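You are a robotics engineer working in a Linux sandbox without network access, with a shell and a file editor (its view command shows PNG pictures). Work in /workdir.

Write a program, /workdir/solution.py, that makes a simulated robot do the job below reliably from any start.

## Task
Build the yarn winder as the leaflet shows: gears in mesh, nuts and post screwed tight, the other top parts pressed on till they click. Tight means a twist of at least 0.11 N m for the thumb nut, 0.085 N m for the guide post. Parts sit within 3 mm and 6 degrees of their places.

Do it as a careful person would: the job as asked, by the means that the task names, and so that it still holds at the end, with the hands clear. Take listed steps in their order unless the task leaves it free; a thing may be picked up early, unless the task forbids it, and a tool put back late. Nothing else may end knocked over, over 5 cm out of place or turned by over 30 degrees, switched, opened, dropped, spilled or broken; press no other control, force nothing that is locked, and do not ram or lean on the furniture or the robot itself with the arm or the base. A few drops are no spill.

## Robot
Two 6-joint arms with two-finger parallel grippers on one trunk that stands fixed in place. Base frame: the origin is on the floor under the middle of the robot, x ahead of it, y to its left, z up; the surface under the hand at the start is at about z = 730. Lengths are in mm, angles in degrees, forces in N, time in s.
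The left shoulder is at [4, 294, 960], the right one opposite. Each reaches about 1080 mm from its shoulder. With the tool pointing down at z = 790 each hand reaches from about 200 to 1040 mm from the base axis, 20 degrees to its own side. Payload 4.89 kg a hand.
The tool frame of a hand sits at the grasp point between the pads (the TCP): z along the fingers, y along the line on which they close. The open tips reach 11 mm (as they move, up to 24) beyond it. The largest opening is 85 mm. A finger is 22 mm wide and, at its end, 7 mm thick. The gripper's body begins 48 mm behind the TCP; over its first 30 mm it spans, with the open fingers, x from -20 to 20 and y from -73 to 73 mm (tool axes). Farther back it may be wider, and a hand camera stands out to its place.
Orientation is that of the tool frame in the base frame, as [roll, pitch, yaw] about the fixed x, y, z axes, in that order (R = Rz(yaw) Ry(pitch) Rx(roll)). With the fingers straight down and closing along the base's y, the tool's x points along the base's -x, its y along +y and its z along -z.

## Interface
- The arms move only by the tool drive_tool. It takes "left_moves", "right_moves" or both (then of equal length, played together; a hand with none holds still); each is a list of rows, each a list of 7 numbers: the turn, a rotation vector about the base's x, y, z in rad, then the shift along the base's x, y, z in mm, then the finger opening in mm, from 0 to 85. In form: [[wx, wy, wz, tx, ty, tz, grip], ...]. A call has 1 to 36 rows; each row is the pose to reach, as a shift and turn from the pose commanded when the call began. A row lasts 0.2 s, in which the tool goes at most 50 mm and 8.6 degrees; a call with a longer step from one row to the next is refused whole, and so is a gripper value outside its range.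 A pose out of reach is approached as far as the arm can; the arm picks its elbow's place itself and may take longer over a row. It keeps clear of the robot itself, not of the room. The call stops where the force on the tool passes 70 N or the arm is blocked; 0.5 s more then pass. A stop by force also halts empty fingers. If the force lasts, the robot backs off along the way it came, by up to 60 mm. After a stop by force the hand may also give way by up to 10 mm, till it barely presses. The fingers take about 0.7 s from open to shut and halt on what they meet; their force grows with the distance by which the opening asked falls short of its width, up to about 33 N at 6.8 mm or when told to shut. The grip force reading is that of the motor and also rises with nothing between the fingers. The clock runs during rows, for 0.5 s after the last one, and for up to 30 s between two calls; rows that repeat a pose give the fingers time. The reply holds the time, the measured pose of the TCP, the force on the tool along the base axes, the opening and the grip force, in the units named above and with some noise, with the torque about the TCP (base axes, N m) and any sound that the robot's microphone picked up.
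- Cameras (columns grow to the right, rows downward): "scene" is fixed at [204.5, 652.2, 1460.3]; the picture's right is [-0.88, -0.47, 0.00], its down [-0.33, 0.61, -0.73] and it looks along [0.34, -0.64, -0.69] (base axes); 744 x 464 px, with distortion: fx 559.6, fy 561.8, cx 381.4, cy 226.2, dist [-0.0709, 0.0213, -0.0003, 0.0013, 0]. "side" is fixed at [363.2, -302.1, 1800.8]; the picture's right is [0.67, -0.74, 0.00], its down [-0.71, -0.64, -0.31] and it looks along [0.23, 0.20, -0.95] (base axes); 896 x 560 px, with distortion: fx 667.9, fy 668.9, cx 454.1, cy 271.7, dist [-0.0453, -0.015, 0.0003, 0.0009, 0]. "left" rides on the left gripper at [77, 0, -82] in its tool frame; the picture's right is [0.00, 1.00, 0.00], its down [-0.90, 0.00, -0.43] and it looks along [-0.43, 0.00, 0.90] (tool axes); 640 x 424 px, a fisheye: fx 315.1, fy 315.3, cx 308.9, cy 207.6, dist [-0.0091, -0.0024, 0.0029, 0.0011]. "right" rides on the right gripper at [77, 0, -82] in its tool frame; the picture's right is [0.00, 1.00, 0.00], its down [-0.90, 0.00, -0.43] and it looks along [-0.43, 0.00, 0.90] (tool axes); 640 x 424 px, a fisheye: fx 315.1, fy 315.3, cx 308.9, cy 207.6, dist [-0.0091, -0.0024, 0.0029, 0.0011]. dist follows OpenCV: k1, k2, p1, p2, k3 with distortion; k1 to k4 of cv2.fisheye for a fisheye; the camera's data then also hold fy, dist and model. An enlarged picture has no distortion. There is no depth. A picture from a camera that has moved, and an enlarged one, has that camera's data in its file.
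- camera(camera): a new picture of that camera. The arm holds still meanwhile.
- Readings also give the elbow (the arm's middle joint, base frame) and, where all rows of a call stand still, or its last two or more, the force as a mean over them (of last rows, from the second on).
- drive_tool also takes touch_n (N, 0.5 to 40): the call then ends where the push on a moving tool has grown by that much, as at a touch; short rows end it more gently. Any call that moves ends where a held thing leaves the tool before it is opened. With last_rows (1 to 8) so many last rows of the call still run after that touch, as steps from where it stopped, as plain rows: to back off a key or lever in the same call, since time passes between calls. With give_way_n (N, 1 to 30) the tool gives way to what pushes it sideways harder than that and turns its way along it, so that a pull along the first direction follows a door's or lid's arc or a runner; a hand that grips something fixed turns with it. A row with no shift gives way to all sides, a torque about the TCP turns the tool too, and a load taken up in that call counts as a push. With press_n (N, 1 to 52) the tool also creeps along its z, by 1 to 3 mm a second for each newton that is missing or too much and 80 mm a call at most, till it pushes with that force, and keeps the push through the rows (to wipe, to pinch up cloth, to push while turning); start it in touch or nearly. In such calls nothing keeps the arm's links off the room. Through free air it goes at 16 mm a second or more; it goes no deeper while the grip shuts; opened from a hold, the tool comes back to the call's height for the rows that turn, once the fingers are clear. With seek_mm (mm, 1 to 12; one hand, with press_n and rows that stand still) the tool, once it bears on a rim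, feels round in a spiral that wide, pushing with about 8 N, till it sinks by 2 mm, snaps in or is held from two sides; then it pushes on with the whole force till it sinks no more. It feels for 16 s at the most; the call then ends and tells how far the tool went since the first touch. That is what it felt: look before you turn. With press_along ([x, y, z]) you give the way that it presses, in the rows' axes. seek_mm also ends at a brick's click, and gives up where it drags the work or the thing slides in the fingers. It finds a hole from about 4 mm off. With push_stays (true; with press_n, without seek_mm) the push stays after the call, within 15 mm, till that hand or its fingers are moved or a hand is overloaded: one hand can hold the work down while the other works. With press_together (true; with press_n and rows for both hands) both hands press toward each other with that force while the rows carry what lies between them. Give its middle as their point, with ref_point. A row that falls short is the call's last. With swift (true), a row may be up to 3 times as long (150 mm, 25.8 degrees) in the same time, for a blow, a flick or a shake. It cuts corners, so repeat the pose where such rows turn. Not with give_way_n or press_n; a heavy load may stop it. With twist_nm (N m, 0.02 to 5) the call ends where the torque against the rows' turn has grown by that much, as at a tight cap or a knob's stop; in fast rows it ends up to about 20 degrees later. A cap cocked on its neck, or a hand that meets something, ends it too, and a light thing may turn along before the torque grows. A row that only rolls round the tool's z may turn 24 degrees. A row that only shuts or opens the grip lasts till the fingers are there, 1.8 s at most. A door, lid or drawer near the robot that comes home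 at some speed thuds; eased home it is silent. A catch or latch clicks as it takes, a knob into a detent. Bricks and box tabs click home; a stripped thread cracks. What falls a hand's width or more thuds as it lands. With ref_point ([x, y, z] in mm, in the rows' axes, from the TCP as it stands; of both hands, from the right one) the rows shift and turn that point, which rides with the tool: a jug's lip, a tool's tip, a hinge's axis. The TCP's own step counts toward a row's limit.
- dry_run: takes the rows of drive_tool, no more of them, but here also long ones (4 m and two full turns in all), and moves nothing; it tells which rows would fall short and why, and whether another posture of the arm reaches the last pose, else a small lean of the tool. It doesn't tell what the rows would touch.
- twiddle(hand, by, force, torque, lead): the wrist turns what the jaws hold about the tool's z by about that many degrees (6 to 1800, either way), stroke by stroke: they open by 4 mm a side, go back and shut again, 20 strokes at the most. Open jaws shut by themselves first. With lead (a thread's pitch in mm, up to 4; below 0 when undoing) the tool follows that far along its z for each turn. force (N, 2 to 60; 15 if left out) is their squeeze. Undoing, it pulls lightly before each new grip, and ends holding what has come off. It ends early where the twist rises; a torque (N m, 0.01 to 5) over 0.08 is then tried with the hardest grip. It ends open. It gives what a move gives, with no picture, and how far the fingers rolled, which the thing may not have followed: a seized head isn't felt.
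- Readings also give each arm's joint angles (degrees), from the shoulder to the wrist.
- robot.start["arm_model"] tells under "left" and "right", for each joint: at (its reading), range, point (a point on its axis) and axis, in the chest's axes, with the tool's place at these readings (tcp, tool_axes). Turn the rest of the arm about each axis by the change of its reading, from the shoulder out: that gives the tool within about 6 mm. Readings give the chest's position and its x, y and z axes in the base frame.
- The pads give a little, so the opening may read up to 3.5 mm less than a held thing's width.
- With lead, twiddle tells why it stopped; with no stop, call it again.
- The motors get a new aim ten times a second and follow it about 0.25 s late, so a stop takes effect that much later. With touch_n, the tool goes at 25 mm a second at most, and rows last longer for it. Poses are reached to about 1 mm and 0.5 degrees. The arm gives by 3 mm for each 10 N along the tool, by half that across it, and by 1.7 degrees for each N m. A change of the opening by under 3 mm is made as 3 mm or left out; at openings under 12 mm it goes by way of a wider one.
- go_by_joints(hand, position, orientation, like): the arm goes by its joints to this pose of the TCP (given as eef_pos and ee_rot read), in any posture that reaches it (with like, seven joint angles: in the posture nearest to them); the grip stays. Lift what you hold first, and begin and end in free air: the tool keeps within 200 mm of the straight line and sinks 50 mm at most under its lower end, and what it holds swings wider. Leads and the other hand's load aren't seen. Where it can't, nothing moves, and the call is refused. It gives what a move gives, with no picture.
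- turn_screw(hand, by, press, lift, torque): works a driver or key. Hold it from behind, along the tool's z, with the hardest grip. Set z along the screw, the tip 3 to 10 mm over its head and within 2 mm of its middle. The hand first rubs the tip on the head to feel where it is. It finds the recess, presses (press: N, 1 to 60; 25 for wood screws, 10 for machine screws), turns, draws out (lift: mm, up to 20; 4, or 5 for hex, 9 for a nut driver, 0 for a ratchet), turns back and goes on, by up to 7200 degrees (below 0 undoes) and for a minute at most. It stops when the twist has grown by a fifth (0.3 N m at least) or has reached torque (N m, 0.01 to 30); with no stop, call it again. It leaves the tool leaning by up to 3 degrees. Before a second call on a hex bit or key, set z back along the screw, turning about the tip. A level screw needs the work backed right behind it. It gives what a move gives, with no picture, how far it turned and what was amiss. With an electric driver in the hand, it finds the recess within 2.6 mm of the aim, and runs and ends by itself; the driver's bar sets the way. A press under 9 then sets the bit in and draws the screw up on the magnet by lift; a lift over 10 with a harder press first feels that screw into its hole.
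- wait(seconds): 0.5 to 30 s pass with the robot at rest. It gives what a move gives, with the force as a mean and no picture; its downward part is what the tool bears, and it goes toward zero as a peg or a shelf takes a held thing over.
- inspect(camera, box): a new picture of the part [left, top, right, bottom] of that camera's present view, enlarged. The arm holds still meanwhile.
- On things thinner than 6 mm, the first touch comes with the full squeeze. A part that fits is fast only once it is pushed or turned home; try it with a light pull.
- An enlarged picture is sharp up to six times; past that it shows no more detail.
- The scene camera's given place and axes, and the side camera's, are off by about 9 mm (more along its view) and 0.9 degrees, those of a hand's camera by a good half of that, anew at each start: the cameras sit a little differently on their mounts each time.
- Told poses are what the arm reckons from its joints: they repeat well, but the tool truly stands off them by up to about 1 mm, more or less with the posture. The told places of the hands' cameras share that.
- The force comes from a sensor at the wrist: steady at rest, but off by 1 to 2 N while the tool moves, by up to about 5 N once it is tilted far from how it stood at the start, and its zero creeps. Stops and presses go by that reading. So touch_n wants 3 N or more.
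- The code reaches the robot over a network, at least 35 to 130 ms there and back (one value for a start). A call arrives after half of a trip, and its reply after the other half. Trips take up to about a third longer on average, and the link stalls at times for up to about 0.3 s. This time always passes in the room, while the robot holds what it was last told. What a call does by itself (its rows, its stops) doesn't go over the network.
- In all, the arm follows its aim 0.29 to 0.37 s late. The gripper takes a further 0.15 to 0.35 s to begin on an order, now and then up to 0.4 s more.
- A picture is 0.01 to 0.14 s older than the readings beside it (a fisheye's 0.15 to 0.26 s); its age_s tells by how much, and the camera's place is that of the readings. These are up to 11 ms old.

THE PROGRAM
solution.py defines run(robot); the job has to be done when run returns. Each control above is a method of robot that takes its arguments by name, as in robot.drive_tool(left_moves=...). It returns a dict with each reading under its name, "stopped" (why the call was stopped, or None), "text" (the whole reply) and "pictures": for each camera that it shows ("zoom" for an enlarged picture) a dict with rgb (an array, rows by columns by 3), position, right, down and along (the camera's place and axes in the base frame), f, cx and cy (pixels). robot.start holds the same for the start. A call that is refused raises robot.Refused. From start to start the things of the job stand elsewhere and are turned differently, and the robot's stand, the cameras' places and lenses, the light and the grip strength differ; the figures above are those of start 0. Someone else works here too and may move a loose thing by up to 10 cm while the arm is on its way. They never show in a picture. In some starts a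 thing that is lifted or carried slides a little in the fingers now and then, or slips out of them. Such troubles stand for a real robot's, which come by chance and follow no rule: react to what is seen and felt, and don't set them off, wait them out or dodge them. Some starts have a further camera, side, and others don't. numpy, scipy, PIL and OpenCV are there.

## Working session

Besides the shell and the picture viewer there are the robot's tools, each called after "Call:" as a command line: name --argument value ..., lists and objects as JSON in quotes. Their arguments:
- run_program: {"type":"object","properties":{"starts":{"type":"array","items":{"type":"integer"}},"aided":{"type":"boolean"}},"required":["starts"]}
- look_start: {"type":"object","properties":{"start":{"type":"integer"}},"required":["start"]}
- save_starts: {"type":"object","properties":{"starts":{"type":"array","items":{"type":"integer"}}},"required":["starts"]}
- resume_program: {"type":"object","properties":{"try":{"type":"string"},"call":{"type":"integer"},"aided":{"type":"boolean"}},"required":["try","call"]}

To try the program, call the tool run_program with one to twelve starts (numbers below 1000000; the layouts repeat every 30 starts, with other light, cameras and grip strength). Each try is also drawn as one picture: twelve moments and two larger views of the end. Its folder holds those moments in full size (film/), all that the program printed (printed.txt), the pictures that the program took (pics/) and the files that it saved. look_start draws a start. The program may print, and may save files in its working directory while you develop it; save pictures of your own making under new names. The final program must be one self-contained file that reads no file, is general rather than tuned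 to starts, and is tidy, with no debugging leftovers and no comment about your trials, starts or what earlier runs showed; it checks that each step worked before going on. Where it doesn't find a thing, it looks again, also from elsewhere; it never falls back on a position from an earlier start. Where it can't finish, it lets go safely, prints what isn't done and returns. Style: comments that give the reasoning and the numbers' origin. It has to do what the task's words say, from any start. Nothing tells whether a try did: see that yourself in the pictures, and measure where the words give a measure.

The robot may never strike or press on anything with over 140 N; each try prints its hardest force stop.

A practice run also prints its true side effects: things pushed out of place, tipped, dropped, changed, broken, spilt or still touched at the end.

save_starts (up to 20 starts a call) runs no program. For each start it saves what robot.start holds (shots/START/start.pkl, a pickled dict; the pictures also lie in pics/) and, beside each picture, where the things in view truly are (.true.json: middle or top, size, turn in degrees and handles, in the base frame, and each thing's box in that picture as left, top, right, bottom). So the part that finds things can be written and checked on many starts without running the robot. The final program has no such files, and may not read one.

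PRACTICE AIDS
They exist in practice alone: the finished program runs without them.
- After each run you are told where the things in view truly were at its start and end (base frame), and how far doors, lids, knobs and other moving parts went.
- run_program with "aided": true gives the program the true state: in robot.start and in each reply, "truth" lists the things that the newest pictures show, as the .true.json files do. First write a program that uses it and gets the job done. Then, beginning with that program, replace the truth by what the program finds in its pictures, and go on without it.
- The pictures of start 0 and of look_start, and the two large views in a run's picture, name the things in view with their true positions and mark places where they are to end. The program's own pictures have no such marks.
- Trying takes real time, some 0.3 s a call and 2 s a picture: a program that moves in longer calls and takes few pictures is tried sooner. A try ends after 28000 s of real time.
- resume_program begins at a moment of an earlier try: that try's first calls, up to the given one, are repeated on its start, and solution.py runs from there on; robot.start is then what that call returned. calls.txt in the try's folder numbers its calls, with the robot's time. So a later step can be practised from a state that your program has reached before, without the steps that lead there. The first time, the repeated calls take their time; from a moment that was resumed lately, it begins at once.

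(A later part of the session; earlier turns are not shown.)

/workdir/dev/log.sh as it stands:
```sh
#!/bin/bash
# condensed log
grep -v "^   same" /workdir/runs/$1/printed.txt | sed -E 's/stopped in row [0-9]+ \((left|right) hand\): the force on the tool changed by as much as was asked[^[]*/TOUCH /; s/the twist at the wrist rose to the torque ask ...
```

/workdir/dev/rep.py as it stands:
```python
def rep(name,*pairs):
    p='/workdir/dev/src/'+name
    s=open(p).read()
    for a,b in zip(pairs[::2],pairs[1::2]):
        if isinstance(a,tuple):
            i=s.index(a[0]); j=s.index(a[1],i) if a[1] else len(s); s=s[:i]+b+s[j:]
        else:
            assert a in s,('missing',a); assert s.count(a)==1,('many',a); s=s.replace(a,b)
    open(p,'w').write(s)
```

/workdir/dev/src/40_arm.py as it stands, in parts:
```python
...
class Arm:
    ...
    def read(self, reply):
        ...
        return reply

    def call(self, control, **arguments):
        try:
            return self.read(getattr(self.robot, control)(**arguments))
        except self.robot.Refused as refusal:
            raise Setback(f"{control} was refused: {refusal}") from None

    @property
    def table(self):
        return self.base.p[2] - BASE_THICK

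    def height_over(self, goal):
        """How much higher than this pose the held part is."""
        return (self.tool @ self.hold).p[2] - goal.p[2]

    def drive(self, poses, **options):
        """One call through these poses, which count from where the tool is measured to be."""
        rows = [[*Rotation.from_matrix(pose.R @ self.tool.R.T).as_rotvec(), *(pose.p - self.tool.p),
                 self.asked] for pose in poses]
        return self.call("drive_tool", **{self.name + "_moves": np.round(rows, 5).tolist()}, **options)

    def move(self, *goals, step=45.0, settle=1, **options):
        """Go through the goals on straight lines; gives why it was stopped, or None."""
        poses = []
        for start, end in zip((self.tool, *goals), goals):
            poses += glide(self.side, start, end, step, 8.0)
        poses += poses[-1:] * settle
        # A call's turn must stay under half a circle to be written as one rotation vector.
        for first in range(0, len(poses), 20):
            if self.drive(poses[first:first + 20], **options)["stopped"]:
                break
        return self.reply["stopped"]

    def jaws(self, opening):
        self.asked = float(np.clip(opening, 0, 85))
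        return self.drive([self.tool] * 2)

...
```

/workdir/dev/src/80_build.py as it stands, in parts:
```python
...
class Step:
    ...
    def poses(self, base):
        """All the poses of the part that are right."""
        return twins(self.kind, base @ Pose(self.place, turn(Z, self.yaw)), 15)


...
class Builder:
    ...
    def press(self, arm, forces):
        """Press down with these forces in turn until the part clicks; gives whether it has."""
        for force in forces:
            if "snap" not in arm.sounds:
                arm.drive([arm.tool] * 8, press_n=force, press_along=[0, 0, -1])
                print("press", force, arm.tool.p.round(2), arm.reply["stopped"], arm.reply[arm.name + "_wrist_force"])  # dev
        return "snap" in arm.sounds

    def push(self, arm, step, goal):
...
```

```bash
cd /workdir; dev/log.sh 017_start1 170 | head -64
```

```text
locate tension spool right [ 569.8 -364.3 740.6] 0.44 T:[ 1.2 -0.7 0.4] tilt 90/90 yaw -67.0/23
plan stand right (180, 58, 0, False) 38 [ 546. -246. 729.]
locate tension spool right [ 570.5 -364.9 740.5] 0.5 T:[ 0.5 -0.1 0.5] tilt 90/90 yaw -67.0/23
grip 24.0 24.0 31.6 [-0.6 0.3 -0.3] [1.1, -0.3, 1.1]
hold tension spool 0.59 [ 2.02 0.45 -0.94] [ 0. -0.1 -0. ] 24.0 T:[-1.1 -0.8 0.8] tilt 90/90 yaw -67.0/-168 dbg 1
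hold tension spool 0.84 [-1.47 0.53 1.45] [ 0. -0.1 0. ] 24.0 T:[ 1.5 -1.2 0.8] tilt 180/0 yaw 90.0/180 dbg 2
set down [-0. 0.2 1. ] True [2.1, -1.5, 3.3]
plan mount left (315, 0, 0, False) 38 [705. 103. 750.]
locate tension spool left [ 548.1 -246. 744.8] 0.67 T:[-1.1 0. 0.2] tilt 180/0 yaw 91.0/0
grip 23.6 24 26.4 [ 0.3 -0.2 -0.5] [-0.6, -0.2, 0.8]
hold tension spool 0.77 [-0.04 -0.13 -0.03] [ 0. 0.2 -0. ] 23.6 T:[-1.1 0. 0.5] tilt 180/0 yaw 92.0/-180 dbg 3
hold tension spool 0.78 [-0.01 -0.07 0.01] [0. 0. 0.] 23.6 T:[-0.9 -0.1 0.5] tilt 180/0 yaw 92.0/-180 dbg 4
put on tension spool on the rear pin left [ 0.15 0.49 -0.14] TOUCH [-0.5, -0.7, 1.1]
== checkpoint put call 353 cpu 5
press 14 [705.3 102.1 775.6] None [-4.9, 1.2, 15.2]
press 19 [705.3 102.1 775.6] None [-5.7, 1.8, 17.7]
press 20 [706.3 102.7 803.5] None [-6.4, 2.0, 19.4]
press 27 [706.7 102.7 803.4] None [-8.8, 3.3, 27.3]
press 34 [706.7 102.7 803.4] None [-10.4, 3.5, 33.6]
press 40 [706.8 102.6 803.4] None [-11.7, 4.4, 39.8]
 [ 365 stopped stopped in row 2 (left hand): the held thing left the tool; the commanded pose is now the measured one [705.3, 102.3, 803.6] [379.8, -399.6, 1079.2] ]
seen tension spool on the rear pin [0.02 0.02 1.07] -0.0 0.31 T:[-1.2 0.3 31.1] tilt 180/0 yaw 92.0/-180
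SETBACK the tension spool doesn't take hold on its pin
hold tension spool 0.7 [-1.5 0.17 1.82] [ 0. 0.3 -0. ] 22.8 T:[-1.1 -0.1 0.3] tilt 180/180 yaw 93.0/-180 dbg 6
hold tension spool 0.75 [ 0.11 -0.12 -0.14] [-0. 0.1 -0. ] 22.8 T:[-0.8 0.3 0.9] tilt 179/180 yaw 93.0/-180 dbg 7
set down [ 0.3 0.1 -0.3] True [-0.5, -0.5, 0.4]
plan lay right (0, 58, 0, False) 38 [ 492. -131. 741.]
locate tension spool right [ 545.1 -245.2 743.7] 0.65 T:[ 1.9 -0.8 1.3] tilt 180/0 yaw 93.0/0
grip 24.0 24 31.5 [0. 0.4 0.3] [2.5, -1.5, 2.7]
hold tension spool 0.77 [ 0.09 0.38 -0.24] [ 0. -0.2 0. ] 24.0 T:[ 1.7 -0.5 0.8] tilt 180/180 yaw 93.0/180 dbg 8
hold tension spool 0.83 [ 0.09 0.45 -0.08] [ 0. -0.1 0. ] 24.0 T:[ 1. -1. 1.1] tilt 90/90 yaw 110.0/44 dbg 9
set down [-0.3 -0.1 1.3] True [0.6, 0.6, -0.3]
locate tension spool right [ 504.6 -127. 740.6] 0.43 T:[ 1.4 -0. 0.4] tilt 90/90 yaw 109.0/19
plan stand left (180, 58, 0, False) 38 [506. -86. 730.]
locate tension spool left [ 506.5 -126.7 741.7] 0.54 T:[-0.5 -0.3 -0.7] tilt 90/90 yaw 109.0/20
grip 23.6 24.0 31.0 [ 0.4 0.4 -0.2] [-0.2, -0.4, -0.1]
hold tension spool 0.61 [ 1.5 -0.25 -0.86] [-0. -0. -0.] 23.6 T:[-0.7 -0.7 -0.5] tilt 90/90 yaw 110.0/36 dbg 10
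hold tension spool 0.68 [-0.17 -0.18 0.21] [0. 0.1 0. ] 23.6 T:[ 0.1 -0.2 -0.2] tilt 1/0 yaw 130.0/40 dbg 11
set down [-0.5 0.5 0.3] True [-2.0, 1.5, -1.0]
plan mount left (330, 0, 0, False) 38 [705. 103. 750.]
locate tension spool left [506.3 -85.5 744.8] 0.54 T:[-1.3 -0.5 0.2] tilt 0/0 yaw 131.0/0
grip 24.0 24 26.6 [-0.3 0.1 0.1] [-0.3, -0.1, -0.1]
hold tension spool 0.77 [ 0.07 -0.1 0.01] [ 0. -0.1 0. ] 24.0 T:[-1. -0.3 0.1] tilt 0/0 yaw 131.0/40 dbg 12
hold tension spool 0.75 [ 0.05 -0.15 -0.06] [-0. -0. -0.] 24.0 T:[-0.1 -0.5 0.5] tilt 1/0 yaw 166.0/75 dbg 13
put on tension spool on the rear pin left [-0. -0.23 1.72] TOUCH [-1.0, 0.3, 0.8]
== checkpoint put call 426 cpu 10
press 14 [705.9 102.6 777.6] None [-2.7, -0.1, 12.8]
 [ 428 heard snap ]
press 19 [705.6 102.5 776.2] None [-6.2, 3.1, 17.8]
seen tension spool on the rear pin [-0.28 -0.15 0.91] -0.0 0.68 T:[-0.3 -0.4 -0.7] tilt 0/0 yaw 166.0/75
== checkpoint tension spool on the rear pin call 431 cpu 10
locate guide eye left [621.8 216.7 738.2] 0.52 T:[-0.2 -0.4 -0.2] tilt 98/98 yaw 7.0/178
plan shift left (0, -90, 0, False) 32 [492. 85. 741.]
locate guide eye left [622. 216.3 738.2] 0.51 T:[-0.4 0. -0.1] tilt 98/98 yaw 7.0/-164
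grip 17.7 18.0 22.7 [ 0.3 -0.5 -0.8] [-0.8, -0.2, 0.4]
hold guide eye 0.64 [-0.05 -0.07 0.15] [-3.5 0.7 -0. ] 17.7 T:[-0.1 0.3 0.3] tilt 98/99 yaw 7.0/-176 dbg 15
hold guide eye 0.73 [-0.05 -0.18 0.1 ] [ 0.5 0.2 -0. ] 17.7 T:[-0.6 -0.2 0.3] tilt 98/98 yaw 2.0/-179 dbg 16
set down [ 0.4 -0.1 -0.2] True [-0.9, -0.1, 0.7]
locate guide eye left [505.9 74.4 738.2] 0.52 T:[-0.3 -0.1 -0.2] tilt 98/98 yaw 5.0/176
plan stand right (180, 58, 0, False) 32 [505. 34. 729.]
locate guide eye right [504.8 73.7 737. ] 0.56 T:[0.9 0.7 1.1] tilt 98/98 yaw 5.0/-173
grip 17.7 18.0 25.4 [ 0.2 0.2 -0.3] [1.0, -2.6, 1.5]
hold guide eye 0.6 [ 0.26 0.64 -0.17] [ 2.3 0.1 -1.5] 17.7 T:[0.6 1.6 1.3] tilt 98/98 yaw -3.0/179 dbg 17
hold guide eye 0.57 [-0.05 0.53 0.12] [-0.1 -0. 0.1] 17.7 T:[ 0.9 0.9 -0.3] tilt 0/0 yaw 120.0/-60 dbg 18
```

View /workdir/runs/017_start1/film.png

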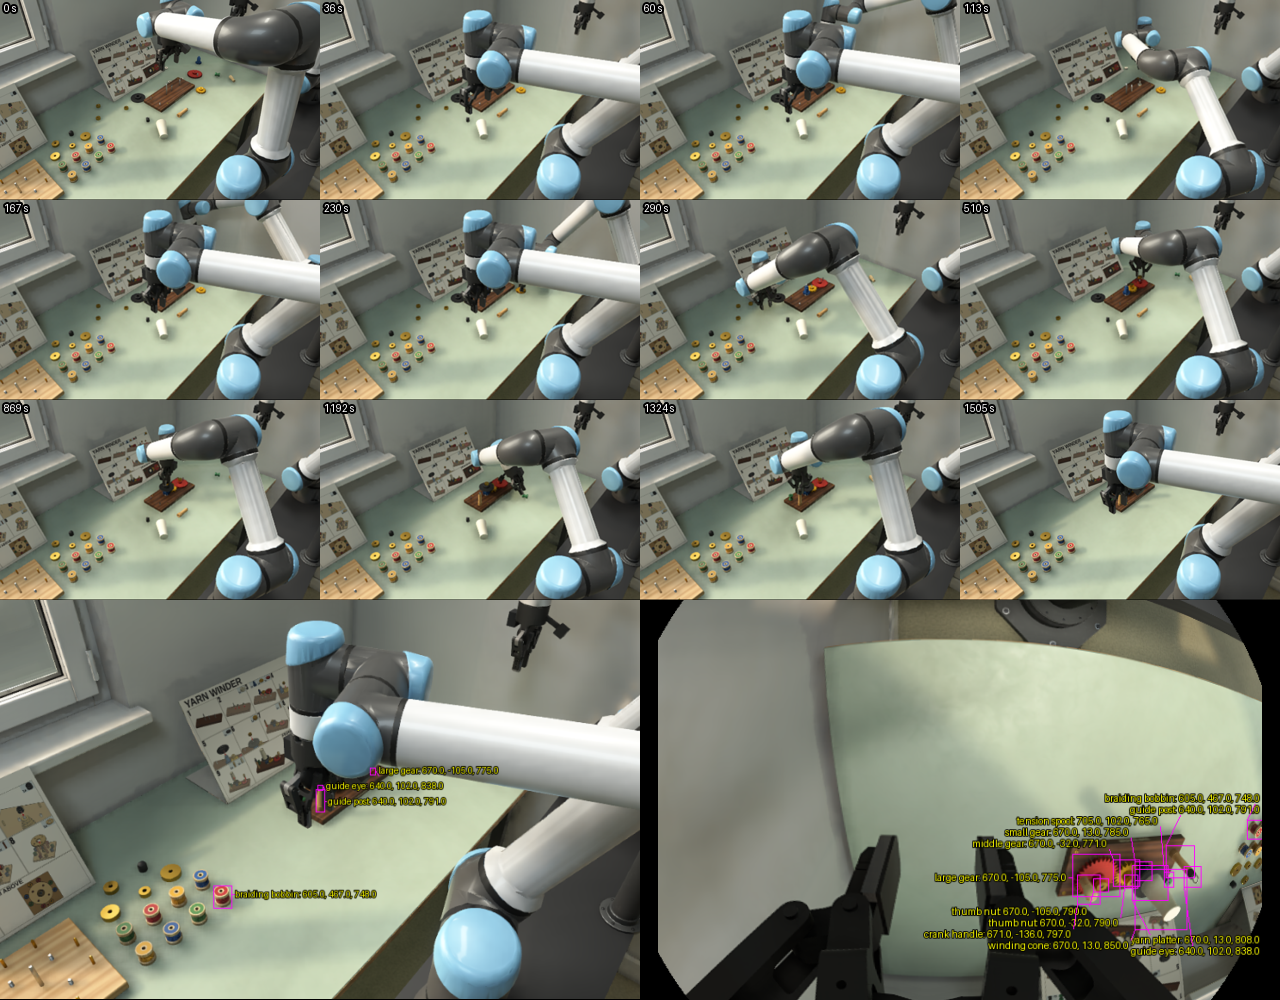

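```bash
cd /workdir && cat > /tmp/p.py <<'E'
exec(open('/workdir/dev/rep.py').read())
rep('40_arm.py',
'''            if self.drive(poses[first:first + 20], **options)["stopped"]:
                break
        return self.reply["stopped"]
''','''            if self.drive(poses[first:first + 20], **options)["stopped"]:
                break
        if not self.held and "left the tool" in (self.reply["stopped"] or ""):
            # What the fingertips only pressed on counts as held, too.
            return self.move(goals[-1], step=step, settle=settle, **options)
        return self.reply["stopped"]
''',
'''    def height_over(self, goal):''','''    @property
    def force(self):
        return np.array(self.reply[self.name + "_wrist_force"])

    def height_over(self, goal):''')
rep('80_build.py',
'''        return "snap" in arm.sounds
''','''        arm.move(arm.tool + 0.3 * max(arm.force[2] - 2, 0) * Z)     # ease off: the arm gives 3 mm per 10 N
        return "snap" in arm.sounds
''')
E
python3 /tmp/p.py && dev/build.sh dev/devrun.py
```

```text
(no output)
```

Call:
run_program --starts '[0,3,6,14]' --aided true

```text
start 0: the program ran to its end; ended at 1339 s after 496 calls; force stops 0; side effects: none; picture: runs/018_start0/film.png
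truly, at the start (base frame, mm): gear spacer middle [609.0, -443.0, 735.0], turned 133.0 degrees; gear spacer middle [812.0, -411.0, 735.0], turned 45.0 degrees; gear spacer middle [550.0, -279.0, 735.0], turned 164.0 degrees; large gear middle [659.0, -246.0, 745.0], turned 26.0 degrees; middle gear middle [447.0, -79.0, 741.0], turned 4.0 degrees; small gear middle [765.0, -67.0, 755.0], turned -28.0 degrees; thumb nut middle [501.0, -12.0, 736.0], turned -32.0 degrees; thumb nut middle [583.0, 300.0, 736.0], turned -140.0 degrees; thumb nut middle [618.0, 397.0, 736.0], turned -115.0 degrees; crank handle middle [497.0, -189.0, 741.0], turned -105.0 degrees; yarn platter middle [606.0, 193.0, 738.0], turned 49.0 degrees; winding cone middle [450.0, 225.0, 752.0], turned -55.0 degrees; tension spool middle [920.0, -283.0, 741.0], turned -139.0 degrees; guide post middle [748.0, 134.0, 740.0], turned 129.0 degrees; guide eye middle [817.0, 295.0, 738.0], turned -145.0 degrees; yarn winder leaflet middle [917.0, -32.0, 863.0], turned -90.0 degrees
truly, at the end (base frame, mm): gear spacer middle [620.0, -32.0, 755.0], turned 132.0 degrees; gear spacer middle [620.0, 13.0, 755.0], turned 43.0 degrees; gear spacer middle [620.0, -105.0, 755.0], turned -180.0 degrees; large gear middle [620.0, -105.0, 775.0], turned -89.0 degrees; middle gear middle [620.0, -32.0, 771.0], turned 20.0 degrees; small gear middle [620.0, 14.0, 785.0], turned -29.0 degrees; thumb nut middle [620.0, -32.0, 790.0], turned 4.0 degrees; thumb nut middle [620.0, -105.0, 789.0], turned 34.0 degrees; thumb nut middle [620.0, 14.0, 824.0], turned -77.0 degrees; crank handle middle [621.0, -136.0, 797.0], turned 28.0 degrees; yarn platter middle [620.0, 14.0, 808.0], turned 50.0 degrees; winding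 cone middle [620.0, 14.0, 850.0], turned 121.0 degrees; tension spool middle [655.0, 102.0, 765.0], turned -74.0 degrees; guide post middle [590.0, 102.0, 791.0], turned -43.0 degrees; guide eye middle [590.0, 102.0, 838.0], turned -90.0 degrees; braiding bobbin middle [555.0, 467.0, 748.0], turned -90.0 degrees
1.6  14.4 891.3] None [-2.0, -1.4, 13.4]
press 19 [621.7  14.7 891.2] None [-2.6, -1.9, 18.1]
   [ 450 heard snap ]
press 20 [620.3  14.7 920. ] None [-2.3, -1.8, 21.1]
seen winding cone on the tall axle [-0.03 -0.12  1.54] -0.0 0.7 T:[ 0.1 -0.1 -1.6] tilt 0/0 yaw 121.0/-60
== checkpoint winding cone on the tall axle call 454 cpu 73
crank -90.1 [ -0.1 -89.1  20. ] T:[-0.2 -0.1 -1.1] tilt 0/0 yaw -90.0/-90
locate crank handle right [ 497.1 -188.3  742. ] 0.6 T:[-0.1 -0.7 -1. ] tilt 86/86 yaw -105.0/75
plan stand right (180, 58, 0, False) 37 [ 455. -126.  731.]
locate crank handle right [ 497.3 -187.9  742.1] 0.58 T:[-0.3 -1.1 -1.1] tilt 86/86 yaw -105.0/75
grip 22.8 23.2 32.2 [ 0.  -0.8 -0.3] [-0.6, 0.1, -0.9]
   same 0.61 slid 0.46 [-3.1 -0.2  3.7] 0.07
   same 0.61 slid 0.39 [ 4.6 -0.2  8.8] 0.06
hold crank handle 0.61 [ 0.47 -0.07 -0.39] [ 0.  0. -0.] 22.8 T:[-0.6 -1.4 -1.3] tilt 86/86 yaw -132.0/75 dbg 58
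   same 0.62 slid 0.62 [-0.1  0.   0.1] 0.0
   same 0.62 slid 0.48 [-4.1  0.1  4.5] 0.09
hold crank handle 0.62 [-0.11  0.02  0.08] [-0.  -0.1 -0. ] 22.8 T:[-0.2 -0.  -1.1] tilt 0/0 yaw -42.0/140 dbg 59
set down [0.2 0.  0.6] True [0.4, -0.1, 1.7]
locate crank handle right [ 455.4 -125.8  758. ] 0.53 T:[-0.4 -0.2 -1. ] tilt 0/0 yaw -42.0/0
plan mount right (15, 0, 0, False) 37 [ 620. -135.  771.]
locate crank handle right [ 455.2 -125.7  758. ] 0.46 T:[-0.2 -0.3 -1. ] tilt 0/0 yaw -42.0/0
grip 22.8 23.2 32.0 [0.1 0.1 0.2] [-0.1, 0.2, -0.1]
   same 0.62 slid 0.67 [-1.   0.1  1.9] 0.03
   same 0.62 slid 0.34 [-2.   0.1  6. ] 0.09
hold crank handle 0.62 [0.31 0.11 0.19] [-0.  -0.4 -0. ] 22.8 T:[ 0.   0.1 -1.3] tilt 0/0 yaw -42.0/140 dbg 60
   same 0.7 slid 0.7 [-0.1  0.   0.1] 0.0
   same 0.7 slid 0.26 [-1.3 -0.3  6. ] 0.08
hold crank handle 0.7 [-0.12  0.05  0.08] [ 0.   0.2 -0. ] 22.8 T:[-0.5 -0.6 -0.7] tilt 0/0 yaw 27.0/-150 dbg 61
put on crank handle on the crank pin right [0.33 0.4  0.98] stopped in row 9 (right hand): the force on the tool changed by as much as was asked; the commanded pose now lies on the row's line, as far along as the tool got [0.3, -0.5, 1.8]
== checkpoint put call 488 cpu 77
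press 14 [ 620.6 -135.5  823.9] None [-0.5, -3.2, 13.7]
   [ 490 heard snap ]
press 19 [ 621.1 -135.8  823.2] None [-0.8, -3.2, 17.7]
wound -1.9 None [1.5, -3.1, 8.5]
seen crank handle on the crank pin [ 0.19 -0.22  0.55] 0.0 0.53 T:[ 0.2 -0.  -1.6] tilt 0/0 yaw 28.0/-150
== checkpoint crank handle on the crank pin call 495 cpu 77
The yarn winder is built.

start 3: the program ran to its end; ended at 1493 s after 582 calls; force stops 0; side effects: none; picture: runs/018_start3/film.png
truly, at the start (base frame, mm): gear spacer middle [845.0, -278.0, 735.0], turned 37.0 degrees; gear spacer middle [969.0, -419.0, 735.0], turned -105.0 degrees; gear spacer middle [620.0, -221.0, 735.0], turned 132.0 degrees; large gear middle [856.0, -366.0, 745.0], turned -14.0 degrees; middle gear middle [721.0, -552.0, 741.0], turned 143.0 degrees; small gear middle [663.0, -430.0, 755.0], turned 54.0 degrees; thumb nut middle [533.0, -19.0, 736.0], turned -92.0 degrees; thumb nut middle [932.0, 273.0, 736.0], turned 134.0 degrees; thumb nut middle [513.0, 103.0, 736.0], turned -29.0 degrees; crank handle middle [1071.0, -417.0, 741.0], turned 17.0 degrees; yarn platter middle [779.0, 207.0, 738.0], turned -46.0 degrees; winding cone middle [659.0, 24.0, 752.0], turned 156.0 degrees; tension spool middle [1006.0, -350.0, 741.0], turned 84.0 degrees; guide post middle [884.0, -98.0, 740.0], turned 115.0 degrees; guide eye middle [599.0, 97.0, 738.0], turned -8.0 degrees
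truly, at the end (base frame, mm): gear spacer middle [770.0, -205.0, 755.0], turned 82.0 degrees; gear spacer middle [770.0, -86.0, 755.0], turned -84.0 degrees; gear spacer middle [770.0, -132.0, 755.0], turned 178.0 degrees; large gear middle [770.0, -205.0, 775.0], turned -89.0 degrees; middle gear middle [770.0, -132.0, 771.0], turned -142.0 degrees; small gear middle [770.0, -86.0, 785.0], turned 61.0 degrees; thumb nut middle [770.0, -132.0, 789.0], turned -62.0 degrees; thumb nut middle [770.0, -86.0, 824.0], turned 135.0 degrees; thumb nut middle [770.0, -205.0, 790.0], turned -5.0 degrees; crank handle middle [770.0, -236.0, 797.0], turned 99.0 degrees; yarn platter middle [770.0, -86.0, 808.0], turned -62.0 degrees; winding cone middle [770.0, -86.0, 850.0], turned 16.0 degrees; tension spool middle [805.0, 2.0, 765.0], turned -151.0 degrees; guide post middle [740.0, 2.0, 791.0], turned -64.0 degrees; guide eye middle [740.0, 2.0, 838.0], turned -89.0 degrees
[770.8 -85.7 888.9] None [0.7, -0.5, 12.8]
press 19 [771.  -85.7 888.7] None [-0.3, -0.8, 18.7]
   [ 536 heard snap ]
press 20 [771.5 -86.1 919.3] None [-2.0, -1.3, 19.5]
seen winding cone on the tall axle [ 0.12 -0.17  1.82] 0.0 0.7 T:[-0.1  0.6 -0.5] tilt 0/0 yaw 16.0/-105
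== checkpoint winding cone on the tall axle call 540 cpu 71
crank -89.9 [  0.  -89.1  20. ] T:[-0.1  0.5  0.3] tilt 0/0 yaw -90.0/-90
locate crank handle right [1072.3 -417.3  740.8] 0.59 T:[-1.3  0.3  0.2] tilt 86/86 yaw 17.0/-163
plan stand right (180, 58, 0, False) 37 [ 645. -348.  730.]
locate crank handle right [1070.7 -417.7  740.7] 0.57 T:[0.3 0.7 0.3] tilt 86/86 yaw 17.0/-163
grip 22.7 23.2 33.1 [ 0.1 -0.5 -0.7] [1.3, -0.2, 0.5]
   same 0.59 slid 0.58 [ 1.5 -0.3 -0.8] 0.02
   same 0.59 slid 0.38 [ 3.6 -0.9 11.8] 0.1
hold crank handle 0.59 [ 1.48 -0.29 -0.73] [-0.  -0.2 -0. ] 22.7 T:[-0.1  1.   0.3] tilt 86/86 yaw 75.0/-162 dbg 67
   same 0.62 slid 0.62 [ 0.  -0.3  0.1] 0.0
   same 0.62 slid 0.41 [-4.2 -0.4  4.5] 0.09
hold crank handle 0.62 [ 0.01 -0.34  0.09] [-0.   0.2  0. ] 22.7 T:[ 1.1 -0.  -0.2] tilt 0/0 yaw 7.0/-180 dbg 68
set down [-0.2 -0.1  0.4] True [1.1, -0.6, -0.1]
locate crank handle right [ 645.3 -348.2  756.7] 0.53 T:[-0.3  0.2  0.3] tilt 0/0 yaw 6.0/0
plan mount right (0, 0, 0, False) 37 [ 770. -236.  770.]
locate crank handle right [ 645.8 -348.2  756.7] 0.5 T:[-0.8  0.2  0.3] tilt 0/0 yaw 6.0/0
grip 22.7 23.2 33.7 [-0.  -0.4  0. ] [1.0, -0.3, -0.7]
   same 0.61 slid 0.61 [ 0.8 -0.6  0.1] 0.01
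   same 0.61 slid 0.37 [-2.1 -0.6  5.9] 0.09
hold crank handle 0.61 [ 0.82 -0.58  0.14] [-0.  -0.1 -0. ] 22.7 T:[0.1 0.9 0.8] tilt 0/0 yaw 7.0/180 dbg 69
   same 0.46 slid 0.47 [-0.3 -0.4  0. ] 0.0
   same 0.46 slid 0.33 [-1.4  0.   5.9] 0.08
hold crank handle 0.46 [-0.32 -0.4   0.02] [-0.   0.3  0. ] 22.4 T:[-0.3  0.4  0.3] tilt 0/1 yaw 99.0/-90 dbg 70
put on crank handle on the crank pin right [0.22 0.14 0.73] stopped in row 9 (right hand): the force on the tool changed by as much as was asked; the commanded pose now lies on the row's line, as far along as the tool got [0.0, -1.6, 2.2]
== checkpoint put call 574 cpu 75
press 14 [ 771.  -235.8  821.9] None [0.4, -2.9, 12.7]
   [ 576 heard snap ]
press 19 [ 771.4 -235.6  821.1] None [-0.4, -3.3, 18.6]
wound -2.0 None [1.8, -2.3, 8.0]
seen crank handle on the crank pin [-0.08  0.13  1.62] -0.0 0.48 T:[-1.   0.4 -1.3] tilt 0/0 yaw 99.0/-90
== checkpoint crank handle on the crank pin call 581 cpu 76
The yarn winder is built.

start 6: the program ran to its end; ended at 1618 s after 635 calls; force stops 0; side effects: none; picture: runs/018_start6/film.png
truly, at the start (base frame, mm): gear spacer middle [701.0, -277.0, 735.0], turned -134.0 degrees; gear spacer middle [715.0, -160.0, 735.0], turned 70.0 degrees; gear spacer middle [604.0, -565.0, 735.0], turned -48.0 degrees; large gear middle [429.0, -352.0, 745.0], turned 61.0 degrees; middle gear middle [803.0, -468.0, 741.0], turned -46.0 degrees; small gear middle [534.0, -207.0, 755.0], turned 65.0 degrees; thumb nut middle [543.0, -109.0, 736.0], turned 129.0 degrees; thumb nut middle [638.0, 226.0, 736.0], turned -175.0 degrees; thumb nut middle [417.0, 265.0, 736.0], turned 175.0 degrees; crank handle middle [431.0, -244.0, 741.0], turned -46.0 degrees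; yarn platter middle [708.0, 72.0, 738.0], turned 46.0 degrees; winding cone middle [726.0, -57.0, 752.0], turned 0.0 degrees; tension spool middle [767.0, -386.0, 741.0], turned 125.0 degrees; guide post middle [851.0, 237.0, 740.0], turned -10.0 degrees; guide eye middle [430.0, 157.0, 738.0], turned 18.0 degrees; yarn winder leaflet middle [909.0, -152.0, 863.0], turned -89.0 degrees
truly, at the end (base frame, mm): gear spacer middle [620.0, -132.0, 755.0], turned -93.0 degrees; gear spacer middle [620.0, -205.0, 755.0], turned 27.0 degrees; gear spacer middle [620.0, -87.0, 755.0], turned 49.0 degrees; large gear middle [620.0, -205.0, 775.0], turned -90.0 degrees; middle gear middle [620.0, -132.0, 771.0], turned -2.0 degrees; small gear middle [620.0, -86.0, 785.0], turned 121.0 degrees; thumb nut middle [620.0, -132.0, 789.0], turned -170.0 degrees; thumb nut middle [620.0, -205.0, 789.0], turned 140.0 degrees; thumb nut middle [620.0, -87.0, 824.0], turned 177.0 degrees; crank handle middle [620.0, -236.0, 797.0], turned 17.0 degrees; yarn platter middle [620.0, -86.0, 808.0], turned 1.0 degrees; winding cone middle [620.0, -86.0, 850.0], turned -106.0 degrees; tension spool middle [655.0, 2.0, 765.0], turned 133.0 degrees; guide post middle [590.0, 2.0, 791.0], turned 103.0 degrees; guide eye middle [590.0, 2.0, 838.0], turned 91.0 degrees; braiding bobbin middle [555.0, 367.0, 748.0], turned -90.0 degrees
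[0.2, -0.8, 1.2]
== checkpoint put call 587 cpu 91
press 14 [619.5 -86.7 889. ] None [-1.8, -1.5, 13.4]
   [ 589 heard snap ]
press 19 [619.5 -86.7 888.1] None [-3.0, -2.1, 17.7]
seen winding cone on the tall axle [0.14 0.18 1.72] -0.0 0.71 T:[0.7 0.1 0.2] tilt 0/0 yaw -106.0/45
== checkpoint winding cone on the tall axle call 593 cpu 92
crank -90.2 [ -0.1 -89.1  20. ] T:[ 0.8 -0.   0.9] tilt 0/0 yaw -90.0/-90
locate crank handle right [ 430.  -244.2  740.1] 0.6 T:[1.  0.2 0.9] tilt 86/86 yaw -46.0/134
plan stand right (180, 58, 0, False) 37 [ 455. -187.  729.]
locate crank handle right [ 430.3 -244.2  740. ] 0.59 T:[0.7 0.2 1. ] tilt 86/86 yaw -46.0/134
grip 22.8 23.2 36.4 [-0.3 -0.5  0.2] [0.1, -0.8, 0.3]
   same 0.6 slid 0.59 [-1.5  0.2  0.6] 0.02
   same 0.6 slid 0.3 [3.7 0.3 9.1] 0.07
hold crank handle 0.6 [-1.46  0.24  0.55] [-0.  -0.7  0. ] 22.8 T:[-0.1  0.4  1.4] tilt 86/86 yaw -20.0/133 dbg 73
   same 0.68 slid 0.53 [-1.4  0.2  1.5] 0.03
   same 0.68 slid 0.37 [-4.2  0.4  4.6] 0.09
hold crank handle 0.68 [ 0.    0.23 -0.14] [0.  0.3 0. ] 22.8 T:[ 1.7 -0.5  1.2] tilt 0/0 yaw -58.0/120 dbg 74
set down [-0.1  0.3 -0.6] True [-1.1, -1.0, -0.9]
locate crank handle right [ 455.8 -187.   756.1] 0.55 T:[ 1.2 -1.   0.9] tilt 0/0 yaw -57.0/0
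plan mount right (15, 0, 0, False) 37 [ 619. -236.  769.]
locate crank handle right [ 455.4 -187.2  756.1] 0.46 T:[ 1.6 -0.8  0.9] tilt 0/0 yaw -57.0/0
grip 22.8 23.2 36.3 [-0.8 -0.2  0.2] [0.4, -0.7, 0.2]
   same 0.67 slid 0.67 [-0.   0.1  0.1] 0.0
   same 0.67 slid 0.2 [ 0.7 -0.1  5.9] 0.07
hold crank handle 0.67 [-0.05  0.06  0.15] [-0. -0.  0.] 22.8 T:[ 1.  -0.4  1.4] tilt 0/0 yaw -57.0/120 dbg 75
   same 0.66 slid 0.66 [ 0.1  0.2 -0.1] 0.0
   same 0.66 slid 0.22 [-2.2 -0.2  5.9] 0.09
hold crank handle 0.66 [ 0.12  0.24 -0.14] [0.  0.1 0. ] 22.8 T:[1.  0.  0.5] tilt 0/0 yaw 17.0/-165 dbg 76
put on crank handle on the crank pin right [-0.1   0.53  0.88] stopped in row 9 (right hand): the force on the tool changed by as much as was asked; the commanded pose now lies on the row's line, as far along as the tool got [-0.2, -1.3, 1.9]
== checkpoint put call 627 cpu 97
press 14 [ 620.5 -237.2  821.4] None [-1.3, -3.4, 14.4]
   [ 629 heard snap ]
press 19 [ 621.  -237.3  820.6] None [-1.3, -3.4, 18.5]
wound -3.2 None [1.8, -4.1, 9.2]
seen crank handle on the crank pin [ 0.26 -0.06  1.33] -0.0 0.22 T:[ 0.9  0.4 -0.4] tilt 0/0 yaw 17.0/-165
== checkpoint crank handle on the crank pin call 634 cpu 97
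The yarn winder is built.

start 14: the program ran to its end; ended at 1521 s after 595 calls; force stops 0; side effects: none; picture: runs/018_start14/film.png
truly, at the start (base frame, mm): gear spacer middle [523.0, -201.0, 735.0], turned -39.0 degrees; gear spacer middle [424.0, -312.0, 735.0], turned -71.0 degrees; gear spacer middle [585.0, -229.0, 735.0], turned 30.0 degrees; large gear middle [686.0, -223.0, 745.0], turned -74.0 degrees; middle gear middle [736.0, -448.0, 741.0], turned -150.0 degrees; small gear middle [921.0, -279.0, 755.0], turned 11.0 degrees; thumb nut middle [747.0, -65.0, 736.0], turned 8.0 degrees; thumb nut middle [925.0, 327.0, 736.0], turned -80.0 degrees; thumb nut middle [558.0, 272.0, 736.0], turned -89.0 degrees; crank handle middle [757.0, -328.0, 741.0], turned 48.0 degrees; yarn platter middle [503.0, -48.0, 738.0], turned -47.0 degrees; winding cone middle [698.0, 222.0, 752.0], turned -175.0 degrees; tension spool middle [765.0, -121.0, 741.0], turned 138.0 degrees; guide post middle [551.0, 80.0, 740.0], turned 58.0 degrees; guide eye middle [753.0, 313.0, 738.0], turned 145.0 degrees; yarn winder leaflet middle [944.0, 41.0, 863.0], turned -92.0 degrees
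truly, at the end (base frame, mm): gear spacer middle [670.0, -32.0, 755.0], turned -40.0 degrees; gear spacer middle [670.0, 14.0, 755.0], turned -13.0 degrees; gear spacer middle [670.0, -105.0, 755.0], turned 31.0 degrees; large gear middle [670.0, -105.0, 775.0], turned -89.0 degrees; middle gear middle [670.0, -32.0, 771.0], turned -123.0 degrees; small gear middle [670.0, 14.0, 785.0], turned 30.0 degrees; thumb nut middle [670.0, -32.0, 789.0], turned 53.0 degrees; thumb nut middle [670.0, 14.0, 824.0], turned -155.0 degrees; thumb nut middle [670.0, -105.0, 789.0], turned -149.0 degrees; crank handle middle [671.0, -136.0, 797.0], turned 126.0 degrees; yarn platter middle [670.0, 14.0, 808.0], turned -46.0 degrees; winding cone middle [670.0, 14.0, 850.0], turned -61.0 degrees; tension spool middle [705.0, 102.0, 765.0], turned 39.0 degrees; guide post middle [640.0, 102.0, 791.0], turned -55.0 degrees; guide eye middle [640.0, 102.0, 838.0], turned 89.0 degrees; braiding bobbin middle [605.0, 467.0, 748.0], turned -90.0 degrees

   same 0.8 slid 0.8 [-0.2  0.3 -0. ] 0.0
   same 0.8 slid 0.23 [-2.7 -0.1  5.8] 0.09
hold crank handle 0.8 [-0.04  0.28 -0.17] [-0.  -0.7  0. ] 22.7 T:[1.  1.1 1.5] tilt 86/86 yaw 2.0/-133 dbg 67
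   same 0.79 slid 0.55 [-1.6  0.4  1.5] 0.03
   same 0.79 slid 0.21 [-2.8  0.2  5.9] 0.09
hold crank handle 0.79 [-0.03  0.42  0.02] [-0.  -0.1  0. ] 22.7 T:[1.  0.4 0.7] tilt 86/86 yaw 2.0/-133 dbg 68
set down [ 0.4 -0.5 -0.4] True [0.0, 1.0, 0.6]
locate crank handle right [ 547.1 -245.8  740.1] 0.58 T:[0.9 0.8 0.9] tilt 86/86 yaw 2.0/-132
plan stand right (180, 58, 0, False) 37 [ 506. -126.  729.]
locate crank handle right [ 546.6 -245.9  740.1] 0.62 T:[1.4 0.9 0.9] tilt 86/86 yaw 2.0/-132
grip 22.7 23.2 35.3 [ 0.1  0.4 -0.1] [-1.1, -0.4, 1.7]
   same 0.67 slid 0.67 [0.1 0.3 0. ] 0.0
   same 0.67 slid 0.34 [6.1 0.3 8.1] 0.04
hold crank handle 0.67 [0.05 0.35 0.05] [ 0.  -0.2  0. ] 22.7 T:[0.5 0.2 0.7] tilt 86/86 yaw -17.0/-133 dbg 69
   same 0.74 slid 0.74 [-0.   0.4  0.1] 0.0
   same 0.74 slid 0.41 [-4.3  0.2  4.4] 0.09
hold crank handle 0.74 [-0.    0.41  0.06] [-0.   0.1  0. ] 22.7 T:[1.1 1.6 0.2] tilt 0/0 yaw 70.0/-100 dbg 70
set down [-0.1  0.1  0.5] True [0.4, 0.8, 0.6]
locate crank handle right [ 505.9 -125.3  756.1] 0.59 T:[0.1 0.3 0.9] tilt 0/0 yaw 70.0/0
plan mount right (30, 0, 0, False) 37 [ 670. -136.  769.]
locate crank handle right [ 505.9 -125.1  756.1] 0.49 T:[0.1 0.1 0.9] tilt 0/0 yaw 70.0/0
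grip 22.7 23.2 35.2 [-0.4  0.  -0.2] [-0.3, 0.8, 0.4]
   same 0.83 slid 0.83 [0.  0.5 0.1] 0.0
   same 0.83 slid 0.27 [0.7 0.5 5.9] 0.07
hold crank handle 0.83 [0.05 0.54 0.09] [-0. -0.  0.] 22.7 T:[0.6 0.5 0.4] tilt 0/0 yaw 70.0/-100 dbg 71
   same 0.8 slid 0.81 [ 0.1  0.5 -0.1] 0.0
   same 0.8 slid 0.27 [0.4 0.6 6. ] 0.07
hold crank handle 0.8 [ 0.07  0.48 -0.07] [ 0.   0.1 -0. ] 22.7 T:[0.9 1.2 0.9] tilt 0/0 yaw 125.0/-45 dbg 72
put on crank handle on the crank pin right [ 1.04 -0.86  0.36] stopped in row 9 (right hand): the force on the tool changed by as much as was asked; the commanded pose now lies on the row's line, as far along as the tool got [0.1, 0.5, 1.1]
== checkpoint put call 587 cpu 86
press 14 [ 671.2 -138.   820.8] None [-0.7, -0.8, 13.6]
   [ 589 heard snap ]
press 19 [ 671.7 -137.8  819.9] None [-1.7, -2.6, 18.9]
wound -3.5 None [2.1, -0.6, 8.0]
seen crank handle on the crank pin [-0.    0.    2.13] -0.0 0.18 T:[ 0.1  2.1 -1.2] tilt 0/0 yaw 126.0/-45
== checkpoint crank handle on the crank pin call 594 cpu 86
The yarn winder is built.
```

```bash
cd /workdir; for s in 0 3 6 14; do echo "=== $s"; dev/log.sh 018_start$s 190 | grep -E "SETBACK|stopped|looked|^stock|^cal|heard (thud|crack)|pull" | cut -c1-170; done; for s in 0 3 6 14; do dev/log.sh 018_start$s | grep -E "^seen" | awk '{printf "%s;", $0}' | sed -E 's/seen ([a-z ]+) on the [a-z ]+ \[ ?[-0-9.]+ +[-0-9.]+ +([-0-9.]+) ?\] [-0-9.]+ ([0-9.]+) T[^;]*/\1 \2 (\3)/g'; echo; done
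```

```text
=== 0
cal left [-5.6 -0.6 7.3] [619.9 -45.8 749.8] 0.07 0.17 26
cal right [ 0.3 0.2 -1.5] [620.1 -46. 751.1] 0.06 0.16 25
stock [530.0, 396.0] [] [('thumb nut', [501.0, -12.0, 736.0], True), ('thumb nut', [582.0, 300.0, 736.0], True), ('thumb nut', [619.0, 399.0, 736.0], True), ('guide post'
 [ 248 stopped stopped in row 2 (left hand): the held thing left the tool; the commanded pose is now the measured one [619.9, 15.4, 856.7] [380.4, -399.5, 1079.7] ]
=== 3
cal left [ 5.5 0.4 -4.4] [ 769.8 -147.8 749.9] 0.02 0.19 20
cal right [3.9 0.4 7.8] [ 770.3 -146.6 749.7] 0.04 0.11 26
stock [526.0, 394.0] [] [('thumb nut', [533.0, -22.0, 736.0], True), ('platter', [780.0, 205.0, 738.0], True), ('winding cone', [658.0, 22.0, 752.0], False), ('guide post
put on thumb nut on the right axle right [-1.56 -1.18 7.83] stopped in row 2 (right hand): it sank and bears again, or is held from two sides; the commanded pose is now t
put on thumb nut on the right axle right [-1.48 -1.08 7.51] stopped in row 2 (right hand): it sank and bears again, or is held from two sides; the commanded pose is now t
put on platter on the tall axle left [-1.05 -0.06 1.29] stopped in row 2 (left hand): it sank and bears again, or is held from two sides; the commanded pose is now the me
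put on guide post on the front stud right [0.56 0.6 3.98] stopped in row 2 (right hand): it sank and bears again, or is held from two sides; the commanded pose is now the
SETBACK the tension spool doesn't take hold on its pin
=== 6
cal left [ 0.2 -0.5 8.8] [ 619.9 -146.3 751. ] 0.2 0.25 24
cal right [4. 5.1 6.4] [ 619.2 -146.5 749.1] -0.05 0.19 24
stock [526.0, 396.0] [] [('thumb nut', [544.0, -111.0, 737.0], True), ('thumb nut', [636.0, 224.0, 737.0], True), ('winding cone', [726.0, -58.0, 753.0], False), ('platte
SETBACK the jaws didn't shut on the spacer
SETBACK the spacer isn't where it was
looked for spacer [] [[620.0, -205.0, 756.0], [601.0, -564.0, 736.0], [366.0, -54.0, 736.0]]
SETBACK the large gear sits askew in the fingers
 [ 353 stopped stopped in row 14 (right hand): the held thing left the tool; the commanded pose is now the measured one [379.8, 399.4, 1079.8] [468.0, -27.2, 802.9] ]
SETBACK the hand was stopped on its way: stopped in row 14 (right hand): the held thing left the tool; the commanded pose is now the measured one
SETBACK the guide post slipped from the fingers
looked for guide post [] [[334.0, -136.0, 741.0]]
put on tension spool on the rear pin left [0.83 0.91 0.01] stopped in row 2 (left hand): it sank and bears again, or is held from two sides; the commanded pose is now the
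SETBACK the tension spool doesn't take hold on its pin
put on tension spool on the rear pin left [ 0.58 -1.1 1.47] stopped in row 2 (left hand): it sank and bears again, or is held from two sides; the commanded pose is now th
=== 14
cal left [ 4.9 3. -1.3] [671. -45.5 749.8] 0.22 0.23 25
cal right [6. 1.1 2.3] [669.9 -47.3 749.1] -0.06 0.23 24
stock [528.0, 396.0] [] [('thumb nut', [747.0, -66.0, 736.0], True), ('thumb nut', [558.0, 273.0, 736.0], True), ('guide post', [550.0, 79.0, 740.0], False), ('platter', 
SETBACK the tension spool doesn't take hold on its pin
spacer 0.22 (0.95);spacer 0.48 (0.95);spacer -0.83 (0.84);small gear 0.6 (0.5);middle gear 0.37 (0.59);large gear 0.61 (0.59);thumb nut -0.35 (0.57);thumb nut -1.34 (0.32);platter 1.23 (0.41);thumb nut -0.28 (0.39);guide post -1.18 (0.61);tension spool -0.22 (0.79);guide eye -1.03 (0.59);winding cone 1.54 (0.7);crank handle 0.55 (0.53);
spacer 0.63 (0.92);spacer 0.91 (0.91);spacer 1.07 (0.95);small gear 0.89 (0.45);middle gear 0.11 (0.35);large gear 0.54 (0.53);thumb nut -0.34 (0.64);thumb nut -0.74 (0.45);platter 1.15 (0.4);thumb nut -0.92 (0.64);guide post -1.12 (0.53);tension spool 0.21 (0.29);tension spool 0.21 (0.79);guide eye -0.64 (0.47);winding cone 1.82 (0.7);crank handle 1.62 (0.48);
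spacer -0.4 (0.91);spacer 0.42 (0.91);spacer 0.43 (0.93);small gear -0.3 (0.52);middle gear 0.09 (0.59);large gear 0.51 (0.36);thumb nut -0.46 (0.54);thumb nut -0.2 (0.45);platter 1.66 (0.36);thumb nut 0.45 (0.44);guide post -1.3 (0.66);tension spool 2.13 (0.32);tension spool 2.01 (0.34);guide eye 1.3 (0.54);winding cone 1.72 (0.71);crank handle 1.33 (0.22);
spacer 0.28 (0.94);spacer 0.42 (0.86);spacer -1.47 (0.81);small gear -0.3 (0.51);middle gear -0.94 (0.66);large gear -0.25 (0.56);thumb nut -0.95 (0.44);thumb nut -0.94 (0.61);platter 1.18 (0.46);thumb nut -0.65 (0.67);guide post 0.49 (0.61);tension spool 1.1 (0.49);tension spool 0.81 (0.65);guide eye -0.53 (0.57);winding cone 1.44 (0.7);crank handle 2.13 (0.18);
```

```bash
cd /workdir && dev/log.sh 018_start6 170 | grep -n -B9 -A14 "askew" | cut -c1-170; echo; dev/log.sh 018_start6 170 | grep -B6 -A12 "353 stopped"| cut -c1-170; echo; dev/log.sh 018_start3 170 | grep -B8 -A10 -m1 "put on thumb nut on the right"| cut -c1-170
```

```text
69-== checkpoint put call 178 cpu 39
70-seen middle gear on the middle axle [-0.02 -0.03 0.09] 0.3 0.59 T:[0.7 0.2 0.8] tilt 0/0 yaw 0.0/60
71-== checkpoint middle gear on the middle axle call 181 cpu 40
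72-locate large gear right [ 428.2 -352.1 740.2] 0.67 T:[0.8 0.1 0.8] tilt 0/0 yaw 61.0/61
73-plan mount right (15, 0, 0, False) 42 [ 619. -205. 759.]
74-locate large gear right [ 428.3 -352.4 740.2] 0.61 T:[0.7 0.4 0.8] tilt 0/0 yaw 61.0/61
75-grip 28.1 28 36.1 [-0.2 0.1 -0.2] [0.6, 0.1, -0.1]
76-hold large gear 0.58 [ 0.23 0.33 -0.37] [-0. -0.1 -0. ] 28.1 T:[1.2 0.5 0.6] tilt 0/0 yaw 61.0/61 dbg 21
77-hold large gear 0.22 [-0.49 2.09 -0.04] [ 0. 0. -0.3] 27.6 T:[-1.7 -0.3 0.8] tilt 0/0 yaw -86.0/-90 dbg 22
78:SETBACK the large gear sits askew in the fingers
79-hold large gear 0.23 [-0.55 2.11 -0.04] [ 0. 0.1 -0.3] 27.6 T:[-1.8 -0.3 0.6] tilt 0/0 yaw -86.0/-90 dbg 23
80-hold large gear 0.22 [-0.14 2.01 -0.21] [ 0. -0.1 -0.9] 27.6 T:[ 2.6 -0.2 0.1] tilt 0/0 yaw 65.0/61 dbg 24
81-set down [ 0.2 -0. 0.3] True [-0.2, 0.2, -0.6]
82-locate large gear right [ 428.3 -352. 740.2] 0.68 T:[ 0.7 -0. 0.8] tilt 0/0 yaw 65.0/65
83-plan mount right (0, 0, 0, False) 42 [ 619. -205. 759.]
84-locate large gear right [ 428.2 -351.8 740.2] 0.61 T:[ 0.8 -0.2 0.8] tilt 0/0 yaw 65.0/65
85-grip 26.4 28 36.8 [-0.1 -0. 0.1] [-0.7, -0.6, -0.7]
86-hold large gear 0.6 [ 0.59 0.39 -0.42] [-0. -0.1 0.5] 26.4 T:[1.1 0.2 0.5] tilt 0/0 yaw 65.0/65 dbg 25
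87-hold large gear 0.63 [ 0.16 0.27 -0.29] [ 0. 0.1 -0. ] 26.4 T:[ 0.4 -1. 0.4] tilt 0/0 yaw -90.0/-90 dbg 26
88-put on large gear on the right axle right [-0.43 0.28 0.65] TOUCH [-0.3, 0.1, -0.7]
89-== checkpoint put call 220 cpu 44
90-seen large gear on the right axle [-0.02 0.19 0.51] -0.3 0.36 T:[0.6 0.1 0.4] tilt 0/0 yaw -90.0/-90
91-== checkpoint large gear on the right axle call 223 cpu 44
92-locate thumb nut right [ 541.9 -108.3 735.6] 0.63 T:[ 1.1 -0.7 0.4] tilt 0/0 yaw 129.0/0

set down [ 0.9 0.3 -0.4] True [-0.3, -0.9, 0.0]
locate guide post left [454.9 13.4 741. ] 0.58 T:[ 0.1 -0.4 -1. ] tilt 92/92 yaw -89.0/167
plan stand right (180, 58, 0, False) 32 [455. -67. 729.]
locate guide post right [453.8 13.4 739.2] 0.62 T:[ 1.2 -0.4 0.8] tilt 92/92 yaw -89.0/167
grip 17.6 18.0 26.0 [-0. -0.7 -0.1] [-0.7, -1.1, -1.2]
hold guide post 0.56 [-0.1 0.34 0.1 ] [0. 0.9 0. ] 17.6 T:[1.2 0.4 0.6] tilt 92/92 yaw -89.0/158 dbg 42
 [ 353 stopped stopped in row 14 (right hand): the held thing left the tool; the commanded pose is now the measured one [379.8, 399.4, 1079.8] [468.0, -27.2, 802.9] ]
SETBACK the hand was stopped on its way: stopped in row 14 (right hand): the held thing left the tool; the commanded pose is now the measured one
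SETBACK the guide post slipped from the fingers
looked for guide post [] [[334.0, -136.0, 741.0]]
locate guide post right [ 333.5 -135.1 739.1] 0.61 T:[ 1.5 -0.9 0.9] tilt 92/92 yaw -118.0/149
plan stand right (180, 58, 0, False) 32 [ 455. -107. 729.]
locate guide post right [ 334. -135.8 739.2] 0.62 T:[ 1. -0.2 0.8] tilt 92/92 yaw -118.0/149
grip 18.0 18.0 29.4 [ 0.4 -0. -0.3] [-0.4, -0.7, -0.7]
hold guide post 0.59 [-0.85 0.12 0.36] [ 0. 0. -0.] 18.0 T:[ 2.2 -0.9 0.6] tilt 92/92 yaw -118.0/147 dbg 43
hold guide post 0.67 [0.02 0.21 0.16] [0. 0. 0.] 18.0 T:[1.2 0.3 1.4] tilt 1/0 yaw 98.0/-120 dbg 44
set down [-0.5 0.2 -0.9] True [-1.4, -1.2, 1.4]
locate guide post right [ 454.1 -106.5 769.6] 0.58 T:[0.9 0.5 0.4] tilt 0/0 yaw 98.0/0
plan mount right (30, 0, 0, False) 32 [589. 2. 749.]

seen thumb nut on the middle axle [-0.06 -0.02 -0.34] -0.0 0.64 T:[-0.3 0.3 -0.1] tilt 0/0 yaw -62.0/30
== checkpoint thumb nut on the middle axle call 187 cpu 37
locate thumb nut left [513.4 102.8 736.4] 0.69 T:[-0.4 0.2 -0.4] tilt 0/0 yaw -29.0/0
plan mount right (45, 0, 0, False) 38 [ 770. -205. 783.]
locate thumb nut right [514. 103.2 736.1] 0.63 T:[-1. -0.2 -0.1] tilt 0/0 yaw -29.0/0
grip 22.7 24 33.4 [-0.1 -0.4 -0.1] [0.3, -0.4, -0.4]
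hold thumb nut 0.65 [ 0.49 -0.38 0.05] [0. 0.1 0. ] 22.7 T:[0. 0.5 0.2] tilt 0/0 yaw -28.0/0 dbg 24
hold thumb nut 0.5 [ 1.85 -0.11 0.24] [-0. 0.9 0. ] 22.7 T:[ 0.6 1.4 -1.3] tilt 1/1 yaw -13.0/15 dbg 25
put on thumb nut on the right axle right [-0.28 0.37 12.73] TOUCH [-0.1, -1.1, 1.4]
put on thumb nut on the right axle right [-1.56 -1.18 7.83] stopped in row 2 (right hand): it sank and bears again, or is held from two sides; the commanded pose is now t
put on thumb nut on the right axle right [-1.48 -1.08 7.51] stopped in row 2 (right hand): it sank and bears again, or is held from two sides; the commanded pose is now t
== checkpoint put call 205 cpu 38
twiddle [1.6 0.89 6.19] 1110.0 None [ 0.4 -1. 0. ]
twiddle [-0.2 0.31 2.33] 890.0 None [ 0.1 -0.3 0. ]
twiddle [0.24 0.64 1.16] 140.0 TIGHT [-0.1 -0.2 0. ]
seen thumb nut on the right axle [-0.04 -0.01 -0.74] 0.0 0.45 T:[-0.3 0.3 1.3] tilt 0/0 yaw -5.0/15
== checkpoint thumb nut on the right axle call 213 cpu 38
locate platter left [779.1 206.6 737.9] 0.63 T:[-0.1 0.4 0.1] tilt 0/0 yaw -46.0/0
plan mount left (345, 0, 0, False) 50 [770. -88. 800.]
```

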